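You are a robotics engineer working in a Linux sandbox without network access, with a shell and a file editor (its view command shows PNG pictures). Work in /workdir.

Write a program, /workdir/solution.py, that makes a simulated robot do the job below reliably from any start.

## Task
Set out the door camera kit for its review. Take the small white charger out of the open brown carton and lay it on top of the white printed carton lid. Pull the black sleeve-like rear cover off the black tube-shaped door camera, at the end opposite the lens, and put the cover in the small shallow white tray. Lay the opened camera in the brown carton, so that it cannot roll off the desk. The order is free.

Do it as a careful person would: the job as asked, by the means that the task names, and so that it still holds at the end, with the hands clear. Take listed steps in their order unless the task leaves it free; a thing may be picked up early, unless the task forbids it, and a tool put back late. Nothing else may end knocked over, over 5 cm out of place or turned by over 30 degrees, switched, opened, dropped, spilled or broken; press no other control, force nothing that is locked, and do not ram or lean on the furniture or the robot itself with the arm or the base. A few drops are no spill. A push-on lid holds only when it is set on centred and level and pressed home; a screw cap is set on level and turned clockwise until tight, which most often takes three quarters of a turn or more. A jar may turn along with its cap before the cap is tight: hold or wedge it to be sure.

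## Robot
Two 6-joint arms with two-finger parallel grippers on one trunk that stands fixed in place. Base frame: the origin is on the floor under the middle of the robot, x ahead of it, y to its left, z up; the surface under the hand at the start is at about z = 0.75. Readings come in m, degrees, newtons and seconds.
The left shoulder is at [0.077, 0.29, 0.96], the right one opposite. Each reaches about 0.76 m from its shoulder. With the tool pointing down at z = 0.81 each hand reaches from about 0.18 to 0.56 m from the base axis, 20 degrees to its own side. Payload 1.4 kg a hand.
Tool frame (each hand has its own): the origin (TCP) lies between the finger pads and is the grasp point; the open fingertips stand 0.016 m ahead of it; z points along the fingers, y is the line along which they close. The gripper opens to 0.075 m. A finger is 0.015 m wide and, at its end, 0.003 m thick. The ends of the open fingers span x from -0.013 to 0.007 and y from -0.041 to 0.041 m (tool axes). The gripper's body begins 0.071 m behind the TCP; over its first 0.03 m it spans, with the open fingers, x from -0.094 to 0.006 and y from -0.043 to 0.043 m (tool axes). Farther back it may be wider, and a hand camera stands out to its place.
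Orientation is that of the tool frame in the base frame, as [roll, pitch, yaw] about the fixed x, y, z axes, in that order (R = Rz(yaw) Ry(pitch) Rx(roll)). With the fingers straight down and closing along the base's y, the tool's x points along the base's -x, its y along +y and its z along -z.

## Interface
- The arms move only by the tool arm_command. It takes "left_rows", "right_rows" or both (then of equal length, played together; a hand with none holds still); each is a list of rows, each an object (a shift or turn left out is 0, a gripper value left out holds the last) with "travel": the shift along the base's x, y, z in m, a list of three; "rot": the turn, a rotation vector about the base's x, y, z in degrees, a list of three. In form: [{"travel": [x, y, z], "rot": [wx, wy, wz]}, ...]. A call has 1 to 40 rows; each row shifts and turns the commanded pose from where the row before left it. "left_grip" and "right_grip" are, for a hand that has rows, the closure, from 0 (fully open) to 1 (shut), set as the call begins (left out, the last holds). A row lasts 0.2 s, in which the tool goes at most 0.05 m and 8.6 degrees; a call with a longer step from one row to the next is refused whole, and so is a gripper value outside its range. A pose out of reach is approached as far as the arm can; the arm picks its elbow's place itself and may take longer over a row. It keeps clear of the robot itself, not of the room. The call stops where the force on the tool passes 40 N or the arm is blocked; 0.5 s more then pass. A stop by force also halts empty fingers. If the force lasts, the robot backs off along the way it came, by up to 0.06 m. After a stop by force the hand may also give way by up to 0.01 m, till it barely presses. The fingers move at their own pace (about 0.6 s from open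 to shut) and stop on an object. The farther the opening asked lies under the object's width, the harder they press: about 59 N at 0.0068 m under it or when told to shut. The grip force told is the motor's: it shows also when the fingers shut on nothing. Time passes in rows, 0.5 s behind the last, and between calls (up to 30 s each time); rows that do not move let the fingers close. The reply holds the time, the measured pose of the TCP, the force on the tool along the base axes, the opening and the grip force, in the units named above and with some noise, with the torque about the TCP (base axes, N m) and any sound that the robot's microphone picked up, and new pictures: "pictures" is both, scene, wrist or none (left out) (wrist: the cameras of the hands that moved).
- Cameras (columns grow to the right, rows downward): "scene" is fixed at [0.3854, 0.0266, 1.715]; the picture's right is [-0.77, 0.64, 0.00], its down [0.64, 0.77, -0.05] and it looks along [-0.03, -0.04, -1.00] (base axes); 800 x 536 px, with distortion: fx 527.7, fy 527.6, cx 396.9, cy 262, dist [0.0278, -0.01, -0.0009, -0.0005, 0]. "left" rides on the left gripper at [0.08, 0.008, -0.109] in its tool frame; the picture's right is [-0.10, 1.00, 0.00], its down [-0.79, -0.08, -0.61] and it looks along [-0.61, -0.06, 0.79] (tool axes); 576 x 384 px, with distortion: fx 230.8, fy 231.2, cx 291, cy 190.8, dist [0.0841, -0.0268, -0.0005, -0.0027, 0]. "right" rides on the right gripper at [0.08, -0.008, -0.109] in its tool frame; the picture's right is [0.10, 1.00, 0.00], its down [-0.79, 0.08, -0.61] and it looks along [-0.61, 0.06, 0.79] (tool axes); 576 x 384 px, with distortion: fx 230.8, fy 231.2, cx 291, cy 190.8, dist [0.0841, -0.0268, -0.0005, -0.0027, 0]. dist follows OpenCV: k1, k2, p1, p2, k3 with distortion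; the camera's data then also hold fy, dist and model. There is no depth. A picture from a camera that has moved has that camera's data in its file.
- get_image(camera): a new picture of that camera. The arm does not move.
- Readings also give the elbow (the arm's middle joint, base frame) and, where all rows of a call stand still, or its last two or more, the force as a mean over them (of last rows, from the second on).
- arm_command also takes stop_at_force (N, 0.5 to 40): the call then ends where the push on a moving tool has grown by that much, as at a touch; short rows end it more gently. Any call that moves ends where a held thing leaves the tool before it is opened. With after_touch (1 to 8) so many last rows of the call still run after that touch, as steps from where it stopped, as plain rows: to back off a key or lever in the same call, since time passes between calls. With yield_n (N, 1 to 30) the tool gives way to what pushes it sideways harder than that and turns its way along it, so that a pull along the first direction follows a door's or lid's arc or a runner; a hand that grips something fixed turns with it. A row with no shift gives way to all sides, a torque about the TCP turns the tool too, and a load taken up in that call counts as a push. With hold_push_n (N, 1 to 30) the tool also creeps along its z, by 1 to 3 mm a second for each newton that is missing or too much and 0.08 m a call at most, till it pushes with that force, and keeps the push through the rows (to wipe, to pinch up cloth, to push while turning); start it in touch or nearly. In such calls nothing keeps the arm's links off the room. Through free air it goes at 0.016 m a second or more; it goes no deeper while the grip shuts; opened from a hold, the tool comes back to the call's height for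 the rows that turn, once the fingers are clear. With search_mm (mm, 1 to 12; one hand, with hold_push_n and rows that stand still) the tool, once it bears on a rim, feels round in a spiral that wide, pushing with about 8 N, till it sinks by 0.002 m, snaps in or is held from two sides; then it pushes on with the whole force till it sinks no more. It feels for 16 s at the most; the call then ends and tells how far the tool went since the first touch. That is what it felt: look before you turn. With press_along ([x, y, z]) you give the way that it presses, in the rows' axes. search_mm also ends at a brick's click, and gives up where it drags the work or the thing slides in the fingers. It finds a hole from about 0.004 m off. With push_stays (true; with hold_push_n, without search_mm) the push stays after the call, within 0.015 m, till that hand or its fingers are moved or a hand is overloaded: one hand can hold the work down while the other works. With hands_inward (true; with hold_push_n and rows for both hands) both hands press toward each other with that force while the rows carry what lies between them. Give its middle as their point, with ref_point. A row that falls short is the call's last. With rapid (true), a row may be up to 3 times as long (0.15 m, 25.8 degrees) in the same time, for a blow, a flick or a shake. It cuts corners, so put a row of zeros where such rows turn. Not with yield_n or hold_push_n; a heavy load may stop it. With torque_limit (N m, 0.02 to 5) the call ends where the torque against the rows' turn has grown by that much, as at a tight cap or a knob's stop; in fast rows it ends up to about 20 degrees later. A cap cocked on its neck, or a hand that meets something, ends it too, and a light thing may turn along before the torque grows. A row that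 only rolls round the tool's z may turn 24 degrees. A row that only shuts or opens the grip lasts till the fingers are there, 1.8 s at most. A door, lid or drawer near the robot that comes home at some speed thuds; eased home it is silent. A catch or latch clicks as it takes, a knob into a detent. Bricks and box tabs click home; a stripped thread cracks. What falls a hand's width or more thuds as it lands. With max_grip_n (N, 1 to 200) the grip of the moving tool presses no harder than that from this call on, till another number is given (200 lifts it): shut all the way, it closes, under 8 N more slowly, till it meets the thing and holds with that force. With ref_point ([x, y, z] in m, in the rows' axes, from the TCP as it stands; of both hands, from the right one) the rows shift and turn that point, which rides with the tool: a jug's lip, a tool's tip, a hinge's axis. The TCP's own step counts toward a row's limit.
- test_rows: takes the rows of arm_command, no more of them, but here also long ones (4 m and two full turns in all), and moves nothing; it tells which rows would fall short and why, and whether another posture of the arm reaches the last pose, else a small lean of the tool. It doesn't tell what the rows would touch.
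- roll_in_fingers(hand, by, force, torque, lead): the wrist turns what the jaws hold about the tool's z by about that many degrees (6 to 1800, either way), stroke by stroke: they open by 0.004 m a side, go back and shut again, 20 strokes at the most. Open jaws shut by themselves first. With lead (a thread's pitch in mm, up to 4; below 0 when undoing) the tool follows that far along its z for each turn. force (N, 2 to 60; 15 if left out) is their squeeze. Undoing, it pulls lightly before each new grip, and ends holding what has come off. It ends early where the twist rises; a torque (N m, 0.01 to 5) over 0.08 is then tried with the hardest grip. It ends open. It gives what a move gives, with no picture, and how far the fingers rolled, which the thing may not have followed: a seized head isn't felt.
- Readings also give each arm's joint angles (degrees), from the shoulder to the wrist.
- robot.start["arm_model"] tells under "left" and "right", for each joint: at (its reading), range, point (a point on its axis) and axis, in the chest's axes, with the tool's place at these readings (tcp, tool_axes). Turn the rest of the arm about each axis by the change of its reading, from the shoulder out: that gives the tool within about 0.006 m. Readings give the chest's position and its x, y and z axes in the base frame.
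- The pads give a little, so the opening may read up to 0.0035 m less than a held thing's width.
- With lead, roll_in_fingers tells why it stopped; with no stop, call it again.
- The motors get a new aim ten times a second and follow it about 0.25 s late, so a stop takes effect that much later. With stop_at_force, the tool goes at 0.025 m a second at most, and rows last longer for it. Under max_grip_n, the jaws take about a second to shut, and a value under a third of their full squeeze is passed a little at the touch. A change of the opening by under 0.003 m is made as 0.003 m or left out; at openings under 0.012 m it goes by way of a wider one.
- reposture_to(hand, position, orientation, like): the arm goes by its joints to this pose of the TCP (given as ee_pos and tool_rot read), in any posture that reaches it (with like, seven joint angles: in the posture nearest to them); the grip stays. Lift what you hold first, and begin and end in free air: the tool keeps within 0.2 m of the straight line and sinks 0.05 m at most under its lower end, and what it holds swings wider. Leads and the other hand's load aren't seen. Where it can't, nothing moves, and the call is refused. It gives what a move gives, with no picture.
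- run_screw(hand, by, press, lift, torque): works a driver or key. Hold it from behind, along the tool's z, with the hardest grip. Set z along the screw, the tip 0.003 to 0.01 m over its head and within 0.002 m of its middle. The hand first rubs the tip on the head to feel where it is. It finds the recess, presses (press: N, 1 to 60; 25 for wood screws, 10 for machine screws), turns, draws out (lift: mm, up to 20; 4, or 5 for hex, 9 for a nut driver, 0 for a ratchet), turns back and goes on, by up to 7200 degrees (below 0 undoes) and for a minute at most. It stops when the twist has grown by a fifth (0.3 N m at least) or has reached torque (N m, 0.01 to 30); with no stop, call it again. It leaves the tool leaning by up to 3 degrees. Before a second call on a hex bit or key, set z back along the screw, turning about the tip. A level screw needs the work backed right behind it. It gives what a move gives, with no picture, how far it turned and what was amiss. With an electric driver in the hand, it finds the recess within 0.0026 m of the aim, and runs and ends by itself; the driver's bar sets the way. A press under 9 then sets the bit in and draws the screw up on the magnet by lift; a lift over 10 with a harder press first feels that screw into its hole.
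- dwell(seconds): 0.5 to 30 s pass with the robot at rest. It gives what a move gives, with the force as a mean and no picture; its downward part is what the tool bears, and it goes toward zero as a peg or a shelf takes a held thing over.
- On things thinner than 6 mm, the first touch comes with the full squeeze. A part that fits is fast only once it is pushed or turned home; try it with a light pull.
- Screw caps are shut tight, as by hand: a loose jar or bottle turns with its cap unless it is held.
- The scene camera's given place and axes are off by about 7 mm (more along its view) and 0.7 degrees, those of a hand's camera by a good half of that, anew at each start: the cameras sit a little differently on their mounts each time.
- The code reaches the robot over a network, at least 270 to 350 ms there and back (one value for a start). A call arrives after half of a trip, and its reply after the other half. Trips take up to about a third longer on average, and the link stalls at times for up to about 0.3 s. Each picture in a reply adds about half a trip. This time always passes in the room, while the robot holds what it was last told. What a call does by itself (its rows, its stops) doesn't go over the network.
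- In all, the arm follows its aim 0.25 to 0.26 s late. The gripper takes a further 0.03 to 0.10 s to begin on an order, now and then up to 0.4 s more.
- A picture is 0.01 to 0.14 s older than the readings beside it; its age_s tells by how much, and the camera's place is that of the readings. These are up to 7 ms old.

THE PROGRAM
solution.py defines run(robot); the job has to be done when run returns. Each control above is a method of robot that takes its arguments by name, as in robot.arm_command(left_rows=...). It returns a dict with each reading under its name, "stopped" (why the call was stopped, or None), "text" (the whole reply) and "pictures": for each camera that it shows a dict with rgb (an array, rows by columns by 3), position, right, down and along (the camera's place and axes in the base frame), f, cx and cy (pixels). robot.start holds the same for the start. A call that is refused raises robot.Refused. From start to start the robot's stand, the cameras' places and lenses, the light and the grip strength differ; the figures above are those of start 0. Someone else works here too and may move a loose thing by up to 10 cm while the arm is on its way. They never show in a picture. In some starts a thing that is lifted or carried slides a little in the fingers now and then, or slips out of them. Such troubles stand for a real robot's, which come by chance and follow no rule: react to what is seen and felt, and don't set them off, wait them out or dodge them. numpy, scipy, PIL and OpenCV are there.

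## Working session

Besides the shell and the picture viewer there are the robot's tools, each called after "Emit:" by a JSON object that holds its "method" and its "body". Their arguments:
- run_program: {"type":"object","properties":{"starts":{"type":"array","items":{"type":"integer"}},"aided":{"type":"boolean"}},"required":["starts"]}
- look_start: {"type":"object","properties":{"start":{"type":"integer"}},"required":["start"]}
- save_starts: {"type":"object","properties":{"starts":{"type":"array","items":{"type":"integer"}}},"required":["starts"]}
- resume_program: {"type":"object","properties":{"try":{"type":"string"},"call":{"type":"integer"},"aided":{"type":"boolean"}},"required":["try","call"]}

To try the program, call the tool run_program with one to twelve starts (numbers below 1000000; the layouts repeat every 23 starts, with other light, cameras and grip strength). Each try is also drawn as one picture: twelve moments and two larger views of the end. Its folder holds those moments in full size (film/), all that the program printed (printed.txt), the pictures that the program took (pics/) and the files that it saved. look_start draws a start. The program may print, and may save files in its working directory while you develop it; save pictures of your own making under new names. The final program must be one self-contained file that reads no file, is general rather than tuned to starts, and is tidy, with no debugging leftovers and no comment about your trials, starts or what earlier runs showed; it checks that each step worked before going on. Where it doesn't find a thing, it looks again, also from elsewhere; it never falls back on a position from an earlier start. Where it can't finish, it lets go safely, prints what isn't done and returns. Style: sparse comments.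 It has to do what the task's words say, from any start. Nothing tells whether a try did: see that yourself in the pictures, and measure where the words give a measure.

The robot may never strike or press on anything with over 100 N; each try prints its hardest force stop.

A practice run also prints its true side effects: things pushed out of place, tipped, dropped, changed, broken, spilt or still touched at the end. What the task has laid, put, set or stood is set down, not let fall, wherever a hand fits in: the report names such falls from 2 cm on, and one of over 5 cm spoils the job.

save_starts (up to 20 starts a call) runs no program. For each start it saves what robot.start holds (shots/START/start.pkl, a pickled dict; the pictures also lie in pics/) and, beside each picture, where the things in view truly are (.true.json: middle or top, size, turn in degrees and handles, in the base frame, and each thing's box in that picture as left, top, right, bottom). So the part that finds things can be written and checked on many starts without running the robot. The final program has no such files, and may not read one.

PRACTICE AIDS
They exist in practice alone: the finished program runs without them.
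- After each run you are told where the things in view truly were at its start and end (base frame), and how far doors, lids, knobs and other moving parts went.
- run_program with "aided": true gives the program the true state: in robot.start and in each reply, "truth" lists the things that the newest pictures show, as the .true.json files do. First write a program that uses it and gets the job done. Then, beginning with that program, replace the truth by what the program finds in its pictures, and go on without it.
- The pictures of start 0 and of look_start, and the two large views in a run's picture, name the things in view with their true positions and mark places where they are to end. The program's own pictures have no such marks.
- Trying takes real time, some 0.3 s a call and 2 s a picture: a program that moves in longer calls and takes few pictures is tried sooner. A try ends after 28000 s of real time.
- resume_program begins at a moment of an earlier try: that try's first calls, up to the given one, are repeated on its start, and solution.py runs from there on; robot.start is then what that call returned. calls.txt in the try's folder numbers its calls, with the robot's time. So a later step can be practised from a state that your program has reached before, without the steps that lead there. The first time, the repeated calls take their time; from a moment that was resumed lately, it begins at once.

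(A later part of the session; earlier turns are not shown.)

View /workdir/v/a.png

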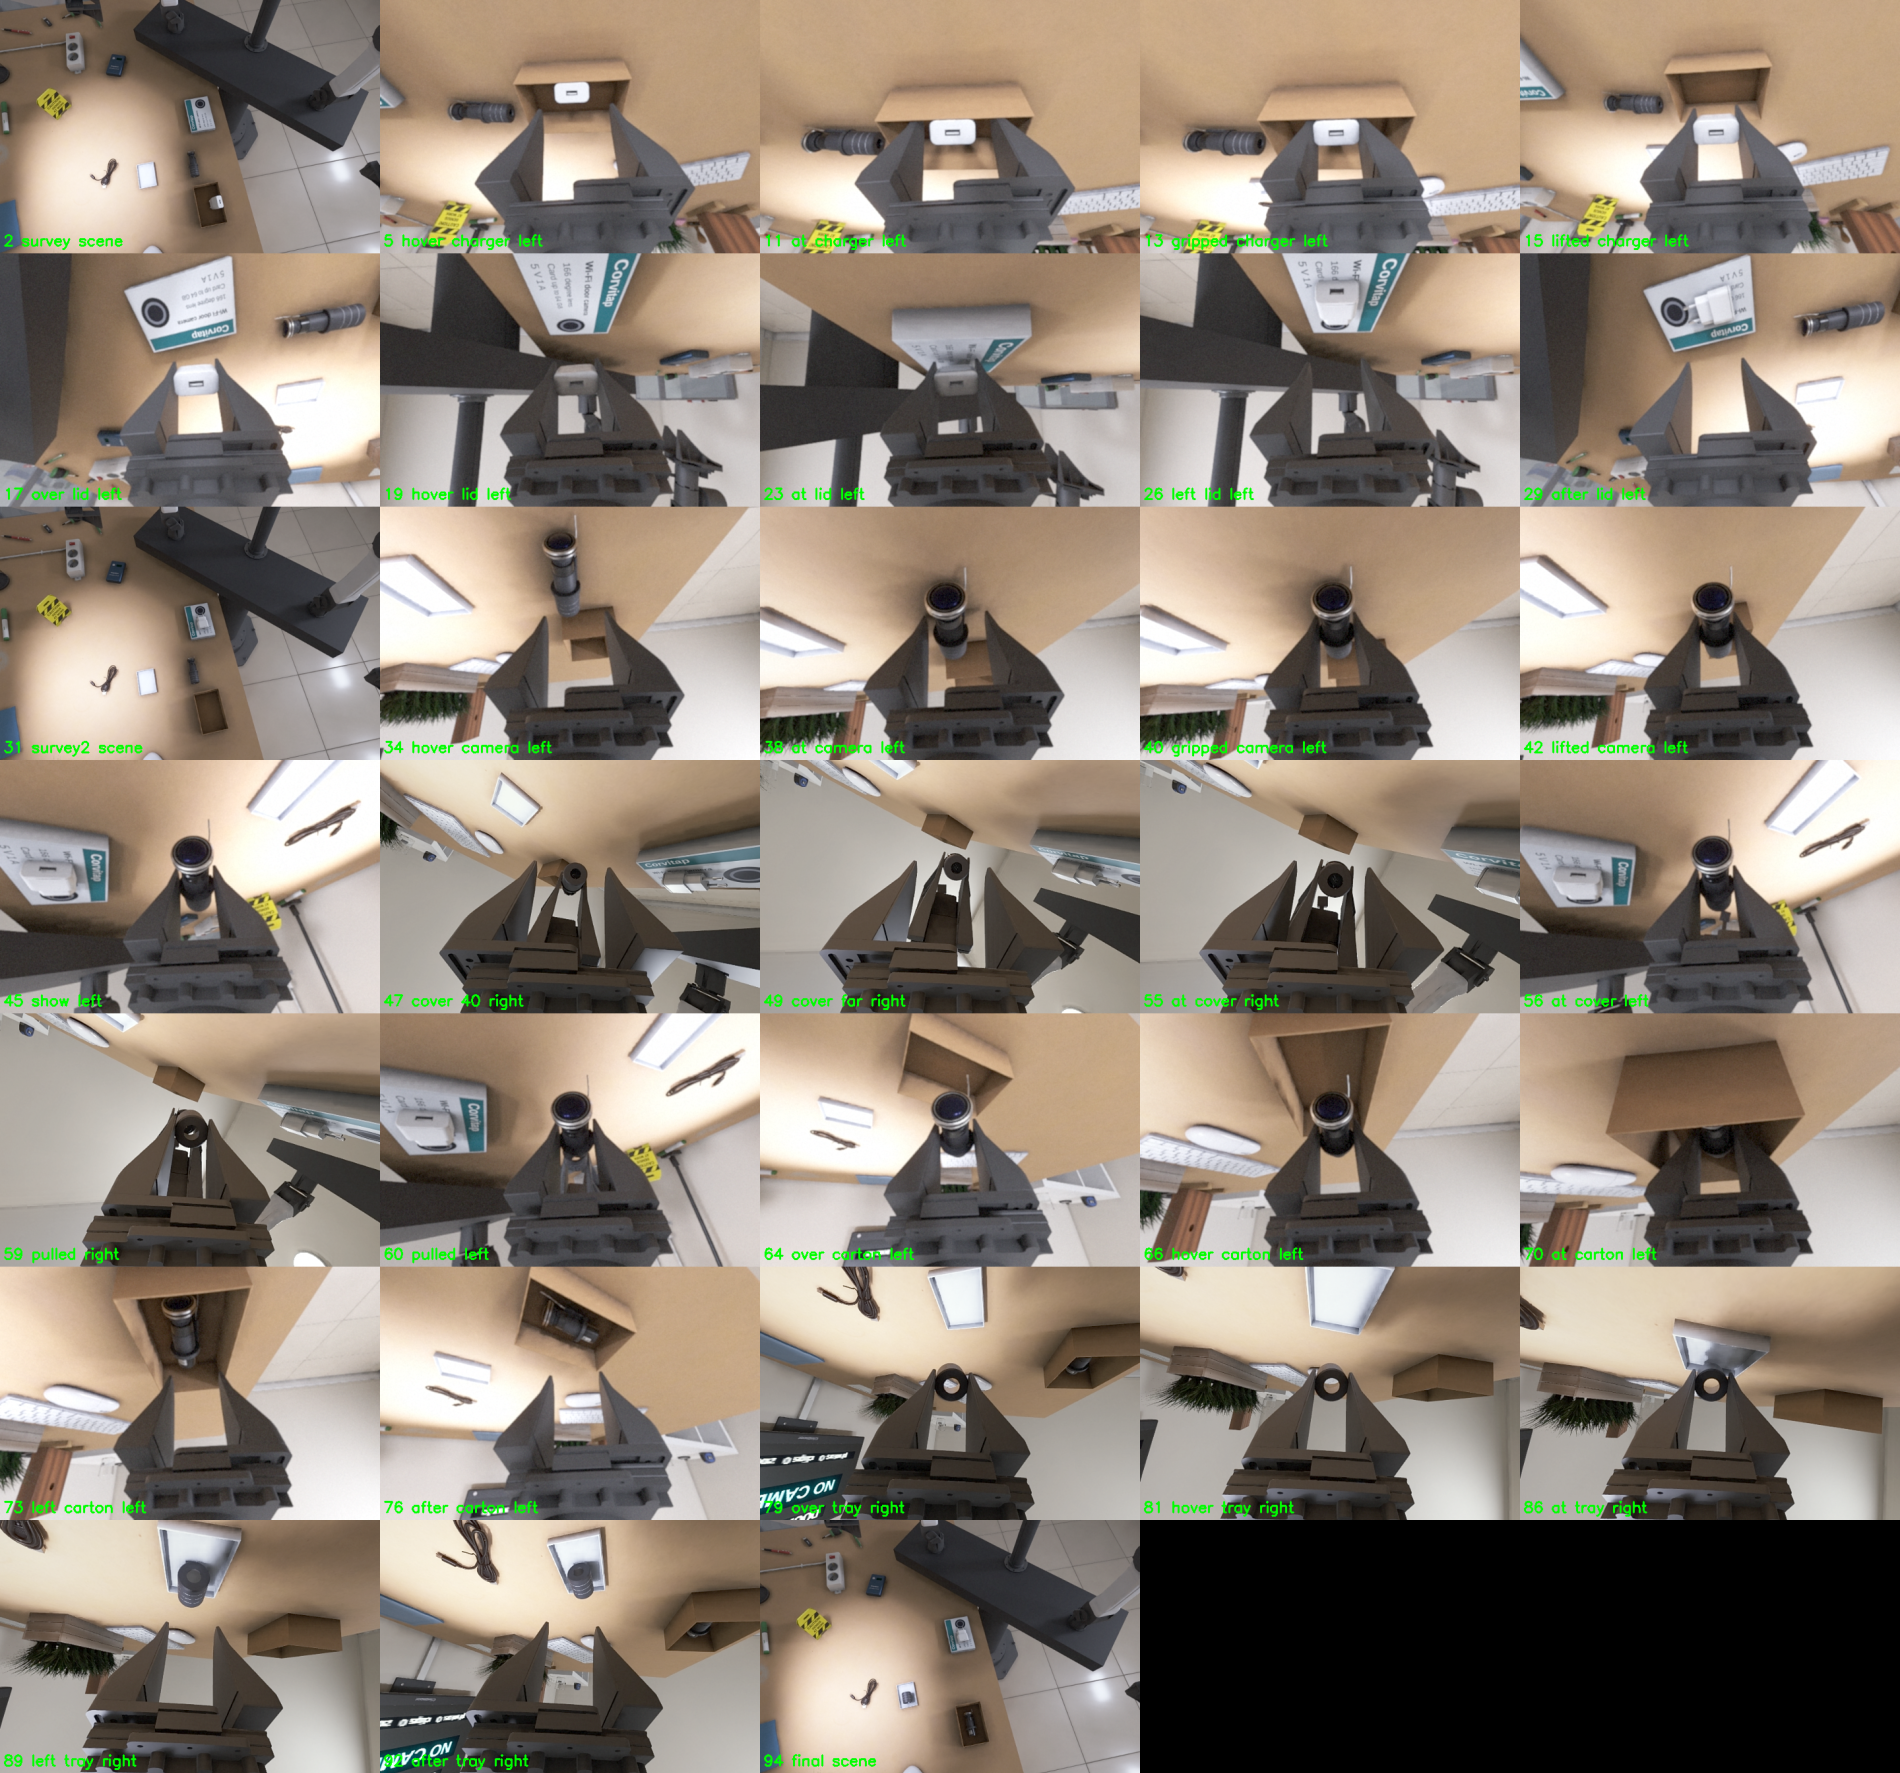

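Emit:
{"method": "run_program", "body": {"starts": [2,3,4,5,6,7,10,12,19,24], "aided": true}}

```text
start 2: the program ran to its end; ended at 140 s after 92 calls; force stops 0; side effects: none; picture: runs/006_start2/film.png
truly, at the start (base frame, m): usb charger middle [0.575, 0.217, 0.779], turned -135.0 degrees; carton lid middle [0.325, 0.0, 0.761], turned -135.0 degrees; door camera middle [0.503, 0.088, 0.767], turned 131.0 degrees; camera carton middle [0.586, 0.206, 0.775], turned -135.0 degrees; camera antenna middle [0.477, 0.08, 0.757], turned to 0.9 degrees (shut 0.0, open 90.0); rear cover middle [0.521, 0.105, 0.769], turned 131.0 degrees; focus ring middle [0.48, 0.066, 0.765], turned to 60.0 degrees (shut 0.0, open 120.0); fisheye lens middle [0.472, 0.059, 0.765], turned -19.0 degrees; power bank middle [0.329, -0.408, 0.761], turned -65.0 degrees; parts tray middle [0.622, -0.028, 0.755], turned -135.0 degrees; power bank button middle [0.312, -0.431, 0.773], slid to -0.0 (shut 0.0, open 0.002)
truly, at the end (base frame, m): usb charger middle [0.333, 0.008, 0.783], turned 132.0 degrees; carton lid middle [0.325, 0.0, 0.761], turned -135.0 degrees; door camera middle [0.592, 0.213, 0.769], turned 129.0 degrees; camera carton middle [0.584, 0.207, 0.775], turned -135.0 degrees; power bank button middle [0.312, -0.431, 0.773], slid to -0.0 (shut 0.0, open 0.002); mains switch middle [0.336, -0.625, 0.795], turned to -11.0 degrees (shut -11.0, open 11.0); power bank middle [0.329, -0.408, 0.761], turned -65.0 degrees; pen middle [0.177, -0.658, 0.755], turned -115.0 degrees; stubby screwdriver middle [0.226, -0.75, 0.766], turned -25.0 degrees; usb stick middle [0.318, -0.813, 0.754], turned -105.0 degrees; back leaf middle [0.604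, -0.484, 0.81], turned to 28.0 degrees (shut 0.0, open 28.0); caution sign middle [0.604, -0.454, 0.81], turned 179.0 degrees
truly, parts that move: camera antenna turns from 0 (shut) to 90 (open) degrees: 0.9 at the start, 0.8 to 0.9 on the way, 0.9 at the end; focus ring turns from 0 (shut) to 120 (open) degrees: 60 at the start, 59.8 to 60.1 on the way, 59.8 at the end; power bank button slides from 0 (shut) to 2 (open) mm: -0 at the start, -0 to -0 on the way, -0 at the end; mains switch turns from -11 (shut) to 11 (open) degrees: -11 at the start, -11 to -11 on the way, -11 at the end; back leaf turns from 0 (shut) to 28 (open) degrees: 28 at the start, 28 to 28 on the way, 28 at the end; left mouse button turns from 0 (shut) to 2 (open) degrees: -0 at the start, -0 to -0 on the way, -0 at the end; down arrow key slides from 0 (shut) to 2 (open) mm: -0 at the start, -0 to -0 on the way, -0 at the end; scroll wheel turns from 0 (shut) to 360 (open) degrees: -0 at the start, -0 to -0 on the way, -0 at the end
grip charger 0.0375
grip camera 0.0219
grip cover 0.0299
pulled 0.06962951542004153 True

start 3: the program ran to its end; ended at 142 s after 95 calls; force stops 0; side effects: none; picture: runs/006_start3/film.png
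truly, at the start (base frame, m): usb charger middle [0.539, 0.111, 0.779], turned -135.0 degrees; carton lid middle [0.29, -0.106, 0.761], turned -135.0 degrees; door camera middle [0.467, -0.018, 0.767], turned 131.0 degrees; camera carton middle [0.551, 0.1, 0.775], turned -135.0 degrees; fisheye lens middle [0.437, -0.047, 0.765], turned -19.0 degrees; focus ring middle [0.444, -0.04, 0.765], turned to 60.0 degrees (shut 0.0, open 120.0); camera antenna middle [0.441, -0.026, 0.757], turned to 0.9 degrees (shut 0.0, open 90.0); rear cover middle [0.485, -0.002, 0.769], turned 131.0 degrees; parts tray middle [0.587, -0.134, 0.755], turned -135.0 degrees; usb cable middle [0.651, -0.251, 0.755]; twist tie middle [0.659, -0.252, 0.756]; power bank middle [0.294, -0.514, 0.761], turned -65.0 degrees
truly, at the end (base frame, m): usb charger middle [0.293, -0.09, 0.783], turned 135.0 degrees; carton lid middle [0.293, -0.11, 0.761], turned -135.0 degrees; door camera middle [0.547, 0.109, 0.769], turned 133.0 degrees; camera carton middle [0.546, 0.103, 0.775], turned -137.0 degrees; power bank button middle [0.277, -0.537, 0.773], slid to -0.0 (shut 0.0, open 0.002); power bank middle [0.294, -0.514, 0.761], turned -65.0 degrees; mains switch middle [0.301, -0.731, 0.795], turned to -11.0 degrees (shut -11.0, open 11.0); caution sign middle [0.569, -0.56, 0.81], turned 179.0 degrees; pen middle [0.141, -0.764, 0.755], turned -115.0 degrees; back leaf middle [0.568, -0.59, 0.81], turned to 28.0 degrees (shut 0.0, open 28.0); stubby screwdriver middle [0.191, -0.856, 0.766], turned -25.0 degrees
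truly, parts that move: focus ring turns from 0 (shut) to 120 (open) degrees: 60 at the start, 60 to 60 on the way, 60 at the end; camera antenna turns from 0 (shut) to 90 (open) degrees: 0.9 at the start, 0.9 to 1.1 on the way, 0.9 at the end; back leaf turns from 0 (shut) to 28 (open) degrees: 28 at the start, 28 to 28 on the way, 28 at the end; left mouse button turns from 0 (shut) to 2 (open) degrees: -0 at the start, -0 to -0 on the way, -0 at the end; scroll wheel turns from 0 (shut) to 360 (open) degrees: -0 at the start, -0 to -0 on the way, -0 at the end; right mouse button turns from 0 (shut) to 2 (open) degrees: -0 at the start, -0 to -0 on the way, -0 at the end; down arrow key slides from 0 (shut) to 2 (open) mm: -0 at the start, -0 to -0 on the way, -0 at the end; left arrow key slides from 0 (shut) to 2 (open) mm: -0 at the start, -0 to -0 on the way, -0 at the end
grip charger 0.0376
grip camera 0.0332
grip cover 0.0
pulled 0.06443704171231213 False

start 4: the program ran to its end; ended at 143 s after 93 calls; force stops 0; side effects: none; picture: runs/006_start4/film.png
truly, at the start (base frame, m): usb charger middle [0.539, 0.182, 0.779], turned -135.0 degrees; carton lid middle [0.29, -0.035, 0.761], turned -135.0 degrees; door camera middle [0.467, 0.052, 0.767], turned 131.0 degrees; camera carton middle [0.551, 0.171, 0.775], turned -135.0 degrees; fisheye lens middle [0.437, 0.023, 0.765], turned -19.0 degrees; focus ring middle [0.444, 0.03, 0.765], turned to 60.0 degrees (shut 0.0, open 120.0); camera antenna middle [0.441, 0.045, 0.757], turned to 0.9 degrees (shut 0.0, open 90.0); rear cover middle [0.485, 0.069, 0.769], turned 131.0 degrees; parts tray middle [0.587, -0.064, 0.755], turned -135.0 degrees; power bank middle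 [0.294, -0.443, 0.761], turned -65.0 degrees
truly, at the end (base frame, m): usb charger middle [0.292, -0.025, 0.783], turned 139.0 degrees; carton lid middle [0.29, -0.035, 0.761], turned -135.0 degrees; door camera middle [0.555, 0.183, 0.769], turned 135.0 degrees; camera carton middle [0.548, 0.173, 0.775], turned -135.0 degrees; power bank button middle [0.277, -0.466, 0.773], slid to -0.0 (shut 0.0, open 0.002); power bank middle [0.294, -0.443, 0.761], turned -65.0 degrees; mains switch middle [0.301, -0.66, 0.795], turned to -11.0 degrees (shut -11.0, open 11.0); pen middle [0.142, -0.693, 0.755], turned -115.0 degrees; stubby screwdriver middle [0.191, -0.785, 0.766], turned -25.0 degrees; back leaf middle [0.568, -0.519, 0.81], turned to 28.0 degrees (shut 0.0, open 28.0); caution sign middle [0.569, -0.489, 0.81], turned 179.0 degrees; usb stick middle [0.283, -0.848, 0.754], turned -105.0 degrees
truly, parts that move: focus ring turns from 0 (shut) to 120 (open) degrees: 60 at the start, 58.5 to 60 on the way, 58.5 at the end; camera antenna turns from 0 (shut) to 90 (open) degrees: 0.9 at the start, 0.3 to 0.9 on the way, 0.9 at the end; power bank button slides from 0 (shut) to 2 (open) mm: -0 at the start, -0 to -0 on the way, -0 at the end; back leaf turns from 0 (shut) to 28 (open) degrees: 28 at the start, 28 to 28 on the way, 28 at the end; mains switch turns from -11 (shut) to 11 (open) degrees: -11 at the start, -11 to -11 on the way, -11 at the end; left mouse button turns from 0 (shut) to 2 (open) degrees: -0 at the start, -0 to -0 on the way, -0 at the end; scroll wheel turns from 0 (shut) to 360 (open) degrees: -0 at the start, -0 to -0 on the way, -0 at the end; right mouse button turns from 0 (shut) to 2 (open) degrees: -0 at the start,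 -0 to -0 on the way, -0 at the end
grip charger 0.0375
grip camera 0.0242
grip cover 0.0301
pulled 0.07315167716829057 True

start 5: the program ran to its end; ended at 136 s after 92 calls; force stops 0; side effects: none; picture: runs/006_start5/film.png
truly, at the start (base frame, m): usb charger middle [0.575, 0.217, 0.779], turned -135.0 degrees; carton lid middle [0.325, 0.0, 0.761], turned -135.0 degrees; door camera middle [0.503, 0.088, 0.767], turned 131.0 degrees; camera carton middle [0.586, 0.206, 0.775], turned -135.0 degrees; fisheye lens middle [0.472, 0.059, 0.765], turned -19.0 degrees; camera antenna middle [0.477, 0.08, 0.757], turned to 0.9 degrees (shut 0.0, open 90.0); rear cover middle [0.52, 0.105, 0.769], turned 131.0 degrees; parts tray middle [0.622, -0.028, 0.755], turned -135.0 degrees; power bank middle [0.329, -0.408, 0.761], turned -65.0 degrees
truly, at the end (base frame, m): usb charger middle [0.328, 0.008, 0.783], turned 140.0 degrees; carton lid middle [0.325, 0.0, 0.761], turned -135.0 degrees; door camera middle [0.583, 0.215, 0.769], turned 133.0 degrees; camera carton middle [0.582, 0.209, 0.775], turned -136.0 degrees; power bank button middle [0.312, -0.431, 0.773], slid to -0.0 (shut 0.0, open 0.002); mains switch middle [0.337, -0.625, 0.795], turned to -11.0 degrees (shut -11.0, open 11.0); power bank middle [0.329, -0.408, 0.761], turned -65.0 degrees; pen middle [0.177, -0.658, 0.755], turned -115.0 degrees; stubby screwdriver middle [0.226, -0.749, 0.766], turned -25.0 degrees; usb stick middle [0.318, -0.813, 0.754], turned -105.0 degrees; back leaf middle [0.604, -0.484, 0.81], turned to 28.0 degrees (shut 0.0, open 28.0); caution sign middle [0.604, -0.454, 0.81], turned 179.0 degrees
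truly, parts that move: camera antenna turns from 0 (shut) to 90 (open) degrees: 0.9 at the start, 0.9 to 1.1 on the way, 0.9 at the end; mains switch turns from -11 (shut) to 11 (open) degrees: -11 at the start, -11 to -11 on the way, -11 at the end; back leaf turns from 0 (shut) to 28 (open) degrees: 28 at the start, 28 to 28 on the way, 28 at the end; left mouse button turns from 0 (shut) to 2 (open) degrees: -0 at the start, -0 to -0 on the way, -0 at the end; down arrow key slides from 0 (shut) to 2 (open) mm: -0 at the start, -0 to -0 on the way, -0 at the end; left arrow key slides from 0 (shut) to 2 (open) mm: -0 at the start, -0 to -0 on the way, -0 at the end; focus ring turns from 0 (shut) to 120 (open) degrees: 60 at the start, 60 to 60 on the way, 60 at the end; right mouse button turns from 0 (shut) to 2 (open) degrees: -0 at the start, -0 to -0 on the way, -0 at the end
grip charger 0.0375
grip camera 0.033
grip cover 0.0297
pulled 0.05291899862524063 True

start 6: the program ran to its end; ended at 141 s after 90 calls; force stops 0; side effects: none; picture: runs/006_start6/film.png
truly, at the start (base frame, m): usb charger middle [0.539, 0.182, 0.779], turned -135.0 degrees; carton lid middle [0.29, -0.035, 0.761], turned -135.0 degrees; door camera middle [0.467, 0.052, 0.767], turned 131.0 degrees; camera carton middle [0.551, 0.171, 0.775], turned -135.0 degrees; fisheye lens middle [0.437, 0.023, 0.765], turned -19.0 degrees; focus ring middle [0.444, 0.03, 0.765], turned to 60.0 degrees (shut 0.0, open 120.0); rear cover middle [0.485, 0.069, 0.769], turned 131.0 degrees; camera antenna middle [0.441, 0.045, 0.757], turned to 0.9 degrees (shut 0.0, open 90.0); parts tray middle [0.587, -0.064, 0.755], turned -135.0 degrees; power bank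 middle [0.294, -0.443, 0.761], turned -65.0 degrees; power bank button middle [0.277, -0.467, 0.773], slid to -0.0 (shut 0.0, open 0.002)
truly, at the end (base frame, m): usb charger middle [0.289, -0.028, 0.783], turned 134.0 degrees; carton lid middle [0.29, -0.035, 0.761], turned -135.0 degrees; door camera middle [0.572, 0.165, 0.769], turned 132.0 degrees; camera carton middle [0.55, 0.172, 0.775], turned -135.0 degrees; power bank button middle [0.277, -0.467, 0.773], slid to -0.0 (shut 0.0, open 0.002); power bank middle [0.294, -0.443, 0.761], turned -65.0 degrees; mains switch middle [0.301, -0.66, 0.795], turned to -11.0 degrees (shut -11.0, open 11.0); pen middle [0.141, -0.693, 0.755], turned -115.0 degrees; stubby screwdriver middle [0.191, -0.785, 0.766], turned -25.0 degrees; caution sign middle [0.569, -0.489, 0.81], turned 179.0 degrees; back leaf middle [0.568, -0.519, 0.81], turned to 28.0 degrees (shut 0.0, open 28.0); usb stick middle [0.283, -0.849, 0.754], turned -105.0 degrees
truly, parts that move: focus ring turns from 0 (shut) to 120 (open) degrees: 60 at the start, 59.2 to 60 on the way, 59.2 at the end; camera antenna turns from 0 (shut) to 90 (open) degrees: 0.9 at the start, 0.5 to 0.9 on the way, 0.9 at the end; power bank button slides from 0 (shut) to 2 (open) mm: -0 at the start, -0 to -0 on the way, -0 at the end; back leaf turns from 0 (shut) to 28 (open) degrees: 28 at the start, 28 to 28 on the way, 28 at the end; left mouse button turns from 0 (shut) to 2 (open) degrees: -0 at the start, -0 to -0 on the way, -0 at the end; scroll wheel turns from 0 (shut) to 360 (open) degrees: -0 at the start, -0 to -0 on the way, -0 at the end; right mouse button turns from 0 (shut) to 2 (open) degrees: -0 at the start, -0 to -0 on the way, -0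 at the end; down arrow key slides from 0 (shut) to 2 (open) mm: -0 at the start, -0 to -0 on the way, -0 at the end
grip charger 0.0374
grip camera 0.0221
grip cover 0.0301
pulled 0.07375339809429793 True

start 7: the program ran to its end; ended at 25 s after 17 calls; force stops 0; side effects: none; picture: runs/006_start7/film.png
truly, at the start (base frame, m): usb charger middle [0.575, 0.217, 0.779], turned -135.0 degrees; carton lid middle [0.325, 0.0, 0.761], turned -135.0 degrees; door camera middle [0.503, 0.088, 0.767], turned 131.0 degrees; camera carton middle [0.586, 0.206, 0.775], turned -135.0 degrees; camera antenna middle [0.477, 0.08, 0.757], turned to 0.9 degrees (shut 0.0, open 90.0); focus ring middle [0.479, 0.066, 0.765], turned to 60.0 degrees (shut 0.0, open 120.0); fisheye lens middle [0.472, 0.059, 0.765], turned -19.0 degrees; rear cover middle [0.52, 0.105, 0.769], turned 131.0 degrees; parts tray middle [0.622, -0.028, 0.755], turned -135.0 degrees; power bank middle [0.329, -0.408, 0.761], turned -65.0 degrees; power bank button middle [0.312, -0.431, 0.773], slid to -0.0 (shut 0.0, open 0.002)
truly, at the end (base frame, m): usb charger middle [0.579, 0.212, 0.762], turned -136.0 degrees; carton lid middle [0.325, 0.0, 0.761], turned -135.0 degrees; door camera middle [0.503, 0.088, 0.767], turned 131.0 degrees; camera carton middle [0.583, 0.207, 0.775], turned -136.0 degrees; power bank button middle [0.312, -0.431, 0.773], slid to -0.0 (shut 0.0, open 0.002); mains switch middle [0.337, -0.625, 0.795], turned to -11.0 degrees (shut -11.0, open 11.0); power bank middle [0.329, -0.408, 0.761], turned -65.0 degrees; pen middle [0.177, -0.658, 0.755], turned -115.0 degrees; stubby screwdriver middle [0.226, -0.749, 0.766], turned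 -25.0 degrees; back leaf middle [0.604, -0.484, 0.81], turned to 28.0 degrees (shut 0.0, open 28.0); caution sign middle [0.604, -0.454, 0.81], turned 179.0 degrees
truly, parts that move: camera antenna turns from 0 (shut) to 90 (open) degrees: 0.9 at the start, 0.9 to 0.9 on the way, 0.9 at the end; focus ring turns from 0 (shut) to 120 (open) degrees: 60 at the start, 60 to 60 on the way, 60 at the end; power bank button slides from 0 (shut) to 2 (open) mm: -0 at the start, -0 to -0 on the way, -0 at the end; back leaf turns from 0 (shut) to 28 (open) degrees: 28 at the start, 28 to 28 on the way, 28 at the end; left mouse button turns from 0 (shut) to 2 (open) degrees: -0 at the start, -0 to -0 on the way, -0 at the end; left arrow key slides from 0 (shut) to 2 (open) mm: -0 at the start, -0 to -0 on the way, -0 at the end; right arrow key slides from 0 (shut) to 2 (open) mm: -0 at the start, -0 to -0 on the way, -0 at the end; slash key slides from 0 (shut) to 2 (open) mm: -0 at the start, -0 to -0 on the way, -0 at the end
grip charger 0.0
RETRY missed None [] after at charger

start 10: the program ran to its end; ended at 144 s after 94 calls; force stops 0; side effects: none; picture: runs/006_start10/film.png
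truly, at the start (base frame, m): usb charger middle [0.539, 0.182, 0.779], turned -135.0 degrees; carton lid middle [0.29, -0.035, 0.761], turned -135.0 degrees; door camera middle [0.467, 0.052, 0.767], turned 131.0 degrees; camera carton middle [0.551, 0.171, 0.775], turned -135.0 degrees; fisheye lens middle [0.437, 0.023, 0.765], turned -19.0 degrees; focus ring middle [0.444, 0.03, 0.765], turned to 60.0 degrees (shut 0.0, open 120.0); camera antenna middle [0.441, 0.045, 0.757], turned to 0.9 degrees (shut 0.0, open 90.0); rear cover middle [0.485, 0.069, 0.769], turned 131.0 degrees; parts tray middle [0.587, -0.064, 0.755], turned -135.0 degrees; power bank middle [0.294, -0.443, 0.761], turned -65.0 degrees; usb cable middle [0.651, -0.18, 0.755]; big usb plug middle [0.686, -0.167, 0.754], turned -64.0 degrees
truly, at the end (base frame, m): usb charger middle [0.29, -0.031, 0.783], turned 137.0 degrees; carton lid middle [0.29, -0.035, 0.761], turned -135.0 degrees; door camera middle [0.557, 0.181, 0.769], turned 135.0 degrees; camera carton middle [0.547, 0.173, 0.775], turned -134.0 degrees; power bank button middle [0.277, -0.467, 0.773], slid to -0.0 (shut 0.0, open 0.002); power bank middle [0.294, -0.443, 0.761], turned -65.0 degrees; mains switch middle [0.301, -0.66, 0.795], turned to -11.0 degrees (shut -11.0, open 11.0); pen middle [0.141, -0.693, 0.755], turned -115.0 degrees; stubby screwdriver middle [0.191, -0.785, 0.766], turned -25.0 degrees; back leaf middle [0.568, -0.519, 0.81], turned to 28.0 degrees (shut 0.0, open 28.0); caution sign middle [0.569, -0.489, 0.81], turned 179.0 degrees; usb stick middle [0.283, -0.849, 0.754], turned -105.0 degrees
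truly, parts that move: focus ring turns from 0 (shut) to 120 (open) degrees: 60 at the start, 58.5 to 60 on the way, 58.5 at the end; camera antenna turns from 0 (shut) to 90 (open) degrees: 0.9 at the start, 0.3 to 0.9 on the way, 0.9 at the end; mains switch turns from -11 (shut) to 11 (open) degrees: -11 at the start, -11 to -11 on the way, -11 at the end; back leaf turns from 0 (shut) to 28 (open) degrees: 28 at the start, 28 to 28 on the way, 28 at the end; left mouse button turns from 0 (shut) to 2 (open) degrees: -0 at the start, -0 to -0 on the way, -0 at the end; right mouse button turns from 0 (shut) to 2 (open) degrees: -0 at the start, -0 to -0 on the way, -0 at the end; down arrow key slides from 0 (shut) to 2 (open) mm: -0 at the start, -0 to -0 on the way, -0 at the end; scroll wheel turns from 0 (shut) to 360 (open) degrees: -0 at the start, -0 to -0 on the way, -0 at the end
grip charger 0.0377
grip camera 0.0235
grip cover 0.0298
pulled 0.07236506643643512 True

start 12: the program ran to its end; ended at 140 s after 92 calls; force stops 0; side effects: none; picture: runs/006_start12/film.png
truly, at the start (base frame, m): usb charger middle [0.539, 0.182, 0.779], turned -135.0 degrees; carton lid middle [0.29, -0.035, 0.761], turned -135.0 degrees; door camera middle [0.467, 0.052, 0.767], turned 131.0 degrees; camera carton middle [0.551, 0.171, 0.775], turned -135.0 degrees; fisheye lens middle [0.437, 0.023, 0.765], turned -19.0 degrees; focus ring middle [0.444, 0.03, 0.765], turned to 60.0 degrees (shut 0.0, open 120.0); camera antenna middle [0.441, 0.045, 0.757], turned to 0.9 degrees (shut 0.0, open 90.0); rear cover middle [0.485, 0.069, 0.769], turned 131.0 degrees; parts tray middle [0.587, -0.064, 0.755], turned -135.0 degrees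; power bank middle [0.294, -0.443, 0.761], turned -65.0 degrees; power bank button middle [0.277, -0.467, 0.773], slid to -0.0 (shut 0.0, open 0.002)
truly, at the end (base frame, m): usb charger middle [0.294, -0.025, 0.783], turned 136.0 degrees; carton lid middle [0.29, -0.037, 0.761], turned -135.0 degrees; door camera middle [0.55, 0.178, 0.769], turned 134.0 degrees; camera carton middle [0.549, 0.172, 0.775], turned -136.0 degrees; power bank button middle [0.277, -0.467, 0.773], slid to -0.0 (shut 0.0, open 0.002); power bank middle [0.294, -0.443, 0.761], turned -65.0 degrees; mains switch middle [0.301, -0.66, 0.795], turned to -11.0 degrees (shut -11.0, open 11.0); pen middle [0.141, -0.693, 0.755], turned -115.0 degrees; stubby screwdriver middle [0.191, -0.785, 0.766], turned -25.0 degrees; back leaf middle [0.568, -0.519, 0.81], turned to 28.0 degrees (shut 0.0, open 28.0); caution sign middle [0.569, -0.489, 0.81], turned 179.0 degrees; usb stick middle [0.283, -0.849, 0.754], turned -105.0 degrees
truly, parts that move: focus ring turns from 0 (shut) to 120 (open) degrees: 60 at the start, 60 to 60 on the way, 60 at the end; camera antenna turns from 0 (shut) to 90 (open) degrees: 0.9 at the start, 0.9 to 1.1 on the way, 0.9 at the end; power bank button slides from 0 (shut) to 2 (open) mm: -0 at the start, -0 to -0 on the way, -0 at the end; mains switch turns from -11 (shut) to 11 (open) degrees: -11 at the start, -11 to -11 on the way, -11 at the end; back leaf turns from 0 (shut) to 28 (open) degrees: 28 at the start, 28 to 28 on the way, 28 at the end; left mouse button turns from 0 (shut) to 2 (open) degrees: -0 at the start, -0 to -0 on the way, -0 at the end; right mouse button turns from 0 (shut) to 2 (open) degrees: -0 at the start, -0 to -0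 on the way, -0 at the end; left arrow key slides from 0 (shut) to 2 (open) mm: -0 at the start, -0 to -0 on the way, -0 at the end
grip charger 0.0374
grip camera 0.033
grip cover 0.0297
pulled 0.04747513882096135 True

start 19: the program crashed; ended at 94 s after 63 calls; force stops 0; side effects: door camera is still touched; antenna is still touched; picture: runs/006_start19/film.png
truly, at the start (base frame, m): usb charger middle [0.575, 0.217, 0.779], turned -135.0 degrees; carton lid middle [0.325, 0.0, 0.761], turned -135.0 degrees; door camera middle [0.503, 0.088, 0.767], turned 131.0 degrees; camera carton middle [0.586, 0.206, 0.775], turned -135.0 degrees; camera antenna middle [0.477, 0.08, 0.757], turned to 0.9 degrees (shut 0.0, open 90.0); fisheye lens middle [0.472, 0.059, 0.765], turned -19.0 degrees; focus ring middle [0.48, 0.066, 0.765], turned to 60.0 degrees (shut 0.0, open 120.0); rear cover middle [0.521, 0.105, 0.769], turned 131.0 degrees; power bank middle [0.329, -0.408, 0.761], turned -65.0 degrees; power bank button middle [0.312, -0.431, 0.773], slid to -0.0 (shut 0.0, open 0.002); parts tray middle [0.622, -0.028, 0.755], turned -135.0 degrees
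truly, at the end (base frame, m): usb charger middle [0.325, 0.006, 0.783], turned 134.0 degrees; carton lid middle [0.326, -0.001, 0.761], turned -135.0 degrees; door camera middle [0.426, 0.011, 0.869], turned 10.0 degrees; camera carton middle [0.586, 0.207, 0.775], turned -134.0 degrees; camera antenna middle [0.436, 0.037, 0.862], turned to 0.8 degrees (shut 0.0, open 90.0); fisheye lens middle [0.424, 0.052, 0.875], turned 149.0 degrees; rear cover middle [0.427, -0.014, 0.865], turned 10.0 degrees; parts tray middle [0.622, -0.028, 0.755], turned -135.0 degrees; usb cable middle [0.686, -0.145, 0.755]; twist tie middle [0.694, -0.146, 0.756]; big usb plug middle [0.721, -0.132, 0.754], turned -64.0 degrees; power bank middle [0.329, -0.408, 0.761], turned -65.0 degrees; micro plug middle [0.731, -0.182, 0.753], turned 172.0 degrees; caution sign middle [0.604, -0.454, 0.81], turned 179.0 degrees; back leaf middle [0.604, -0.484, 0.81], turned to 28.0 degrees (shut 0.0, open 28.0); computer mouse middle [0.822, 0.168, 0.762], turned 75.0 degrees
truly, parts that move: camera antenna turns from 0 (shut) to 90 (open) degrees: 0.9 at the start, 0.6 to 1 on the way, 0.8 at the end; focus ring turns from 0 (shut) to 120 (open) degrees: 60 at the start, 60 to 60.1 on the way, 60 at the end; power bank button slides from 0 (shut) to 2 (open) mm: -0 at the start, -0 to -0 on the way, -0 at the end; back leaf turns from 0 (shut) to 28 (open) degrees: 28 at the start, 28 to 28 on the way, 28 at the end; left mouse button turns from 0 (shut) to 2 (open) degrees: -0 at the start, -0 to -0 on the way, -0 at the end; scroll wheel turns from 0 (shut) to 360 (open) degrees: -0 at the start, -0 to -0 on the way, -0 at the end; right mouse button turns from 0 (shut) to 2 (open) degrees: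 -0 at the start, -0 to -0 on the way, -0 at the end; left arrow key slides from 0 (shut) to 2 (open) mm: -0 at the start, -0 to -0 on the way, -0 at the end
grip charger 0.0372
grip camera 0.033
RETRY the camera slipped out None [] after at cover
Traceback (most recent call last):
  File "solution.py", line 409, in run
    A.held={}; A.park(); look(A,spy,'scene','final')
               ~~~~~~^^
  File "solution.py", line 312, in park
    self.play(paths)
    ~~~~~~~~~^^^^^^^
  File "solution.py", line 241, in play
    raise Retry(f"the arm was stopped: {stopped}")
<run_path>.Retry: the arm was stopped: stopped in row 3 (right hand): the held thing left the tool; the commanded pose is now the measured one

start 24: the program ran to its end; ended at 148 s after 97 calls; force stops 0; side effects: none; picture: runs/006_start24/film.png
truly, at the start (base frame, m): usb charger middle [0.539, 0.182, 0.779], turned -135.0 degrees; carton lid middle [0.29, -0.035, 0.761], turned -135.0 degrees; door camera middle [0.467, 0.052, 0.767], turned 131.0 degrees; camera carton middle [0.551, 0.171, 0.775], turned -135.0 degrees; fisheye lens middle [0.437, 0.023, 0.765], turned -19.0 degrees; camera antenna middle [0.441, 0.045, 0.757], turned to 0.9 degrees (shut 0.0, open 90.0); rear cover middle [0.485, 0.069, 0.769], turned 131.0 degrees; parts tray middle [0.587, -0.064, 0.755], turned -135.0 degrees
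truly, at the end (base frame, m): usb charger middle [0.283, -0.035, 0.783], turned 139.0 degrees; carton lid middle [0.29, -0.035, 0.761], turned -135.0 degrees; door camera middle [0.551, 0.179, 0.769], turned 132.0 degrees; camera carton middle [0.543, 0.176, 0.775], turned -136.0 degrees; power bank button middle [0.277, -0.466, 0.773], slid to -0.0 (shut 0.0, open 0.002); power bank middle [0.294, -0.443, 0.761], turned -65.0 degrees; mains switch middle [0.301, -0.66, 0.795], turned to -11.0 degrees (shut -11.0, open 11.0); pen middle [0.142, -0.693, 0.755], turned -115.0 degrees; stubby screwdriver middle [0.191, -0.785, 0.766], turned -25.0 degrees; back leaf middle [0.568, -0.519, 0.81], turned to 28.0 degrees (shut 0.0, open 28.0); caution sign middle [0.569, -0.489, 0.81], turned 179.0 degrees; usb stick middle [0.283, -0.848, 0.754], turned -105.0 degrees
truly, parts that move: camera antenna turns from 0 (shut) to 90 (open) degrees: 0.9 at the start, 0.5 to 1.1 on the way, 0.9 at the end; power bank button slides from 0 (shut) to 2 (open) mm: -0 at the start, -0 to -0 on the way, -0 at the end; mains switch turns from -11 (shut) to 11 (open) degrees: -11 at the start, -11 to -11 on the way, -11 at the end; back leaf turns from 0 (shut) to 28 (open) degrees: 28 at the start, 28 to 28 on the way, 28 at the end; focus ring turns from 0 (shut) to 120 (open) degrees: 60 at the start, 60 to 60 on the way, 60 at the end; left mouse button turns from 0 (shut) to 2 (open) degrees: -0 at the start, -0 to -0 on the way, -0 at the end; scroll wheel turns from 0 (shut) to 360 (open) degrees: -0 at the start, -0 to -0 on the way, -0 at the end; right mouse button turns from 0 (shut) to 2 (open) degrees: -0 at the start, -0 to -0 on the way, -0 at the end
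grip charger 0.0374
grip camera 0.0332
grip cover 0.0296
pulled 0.04412535713173379 True
```

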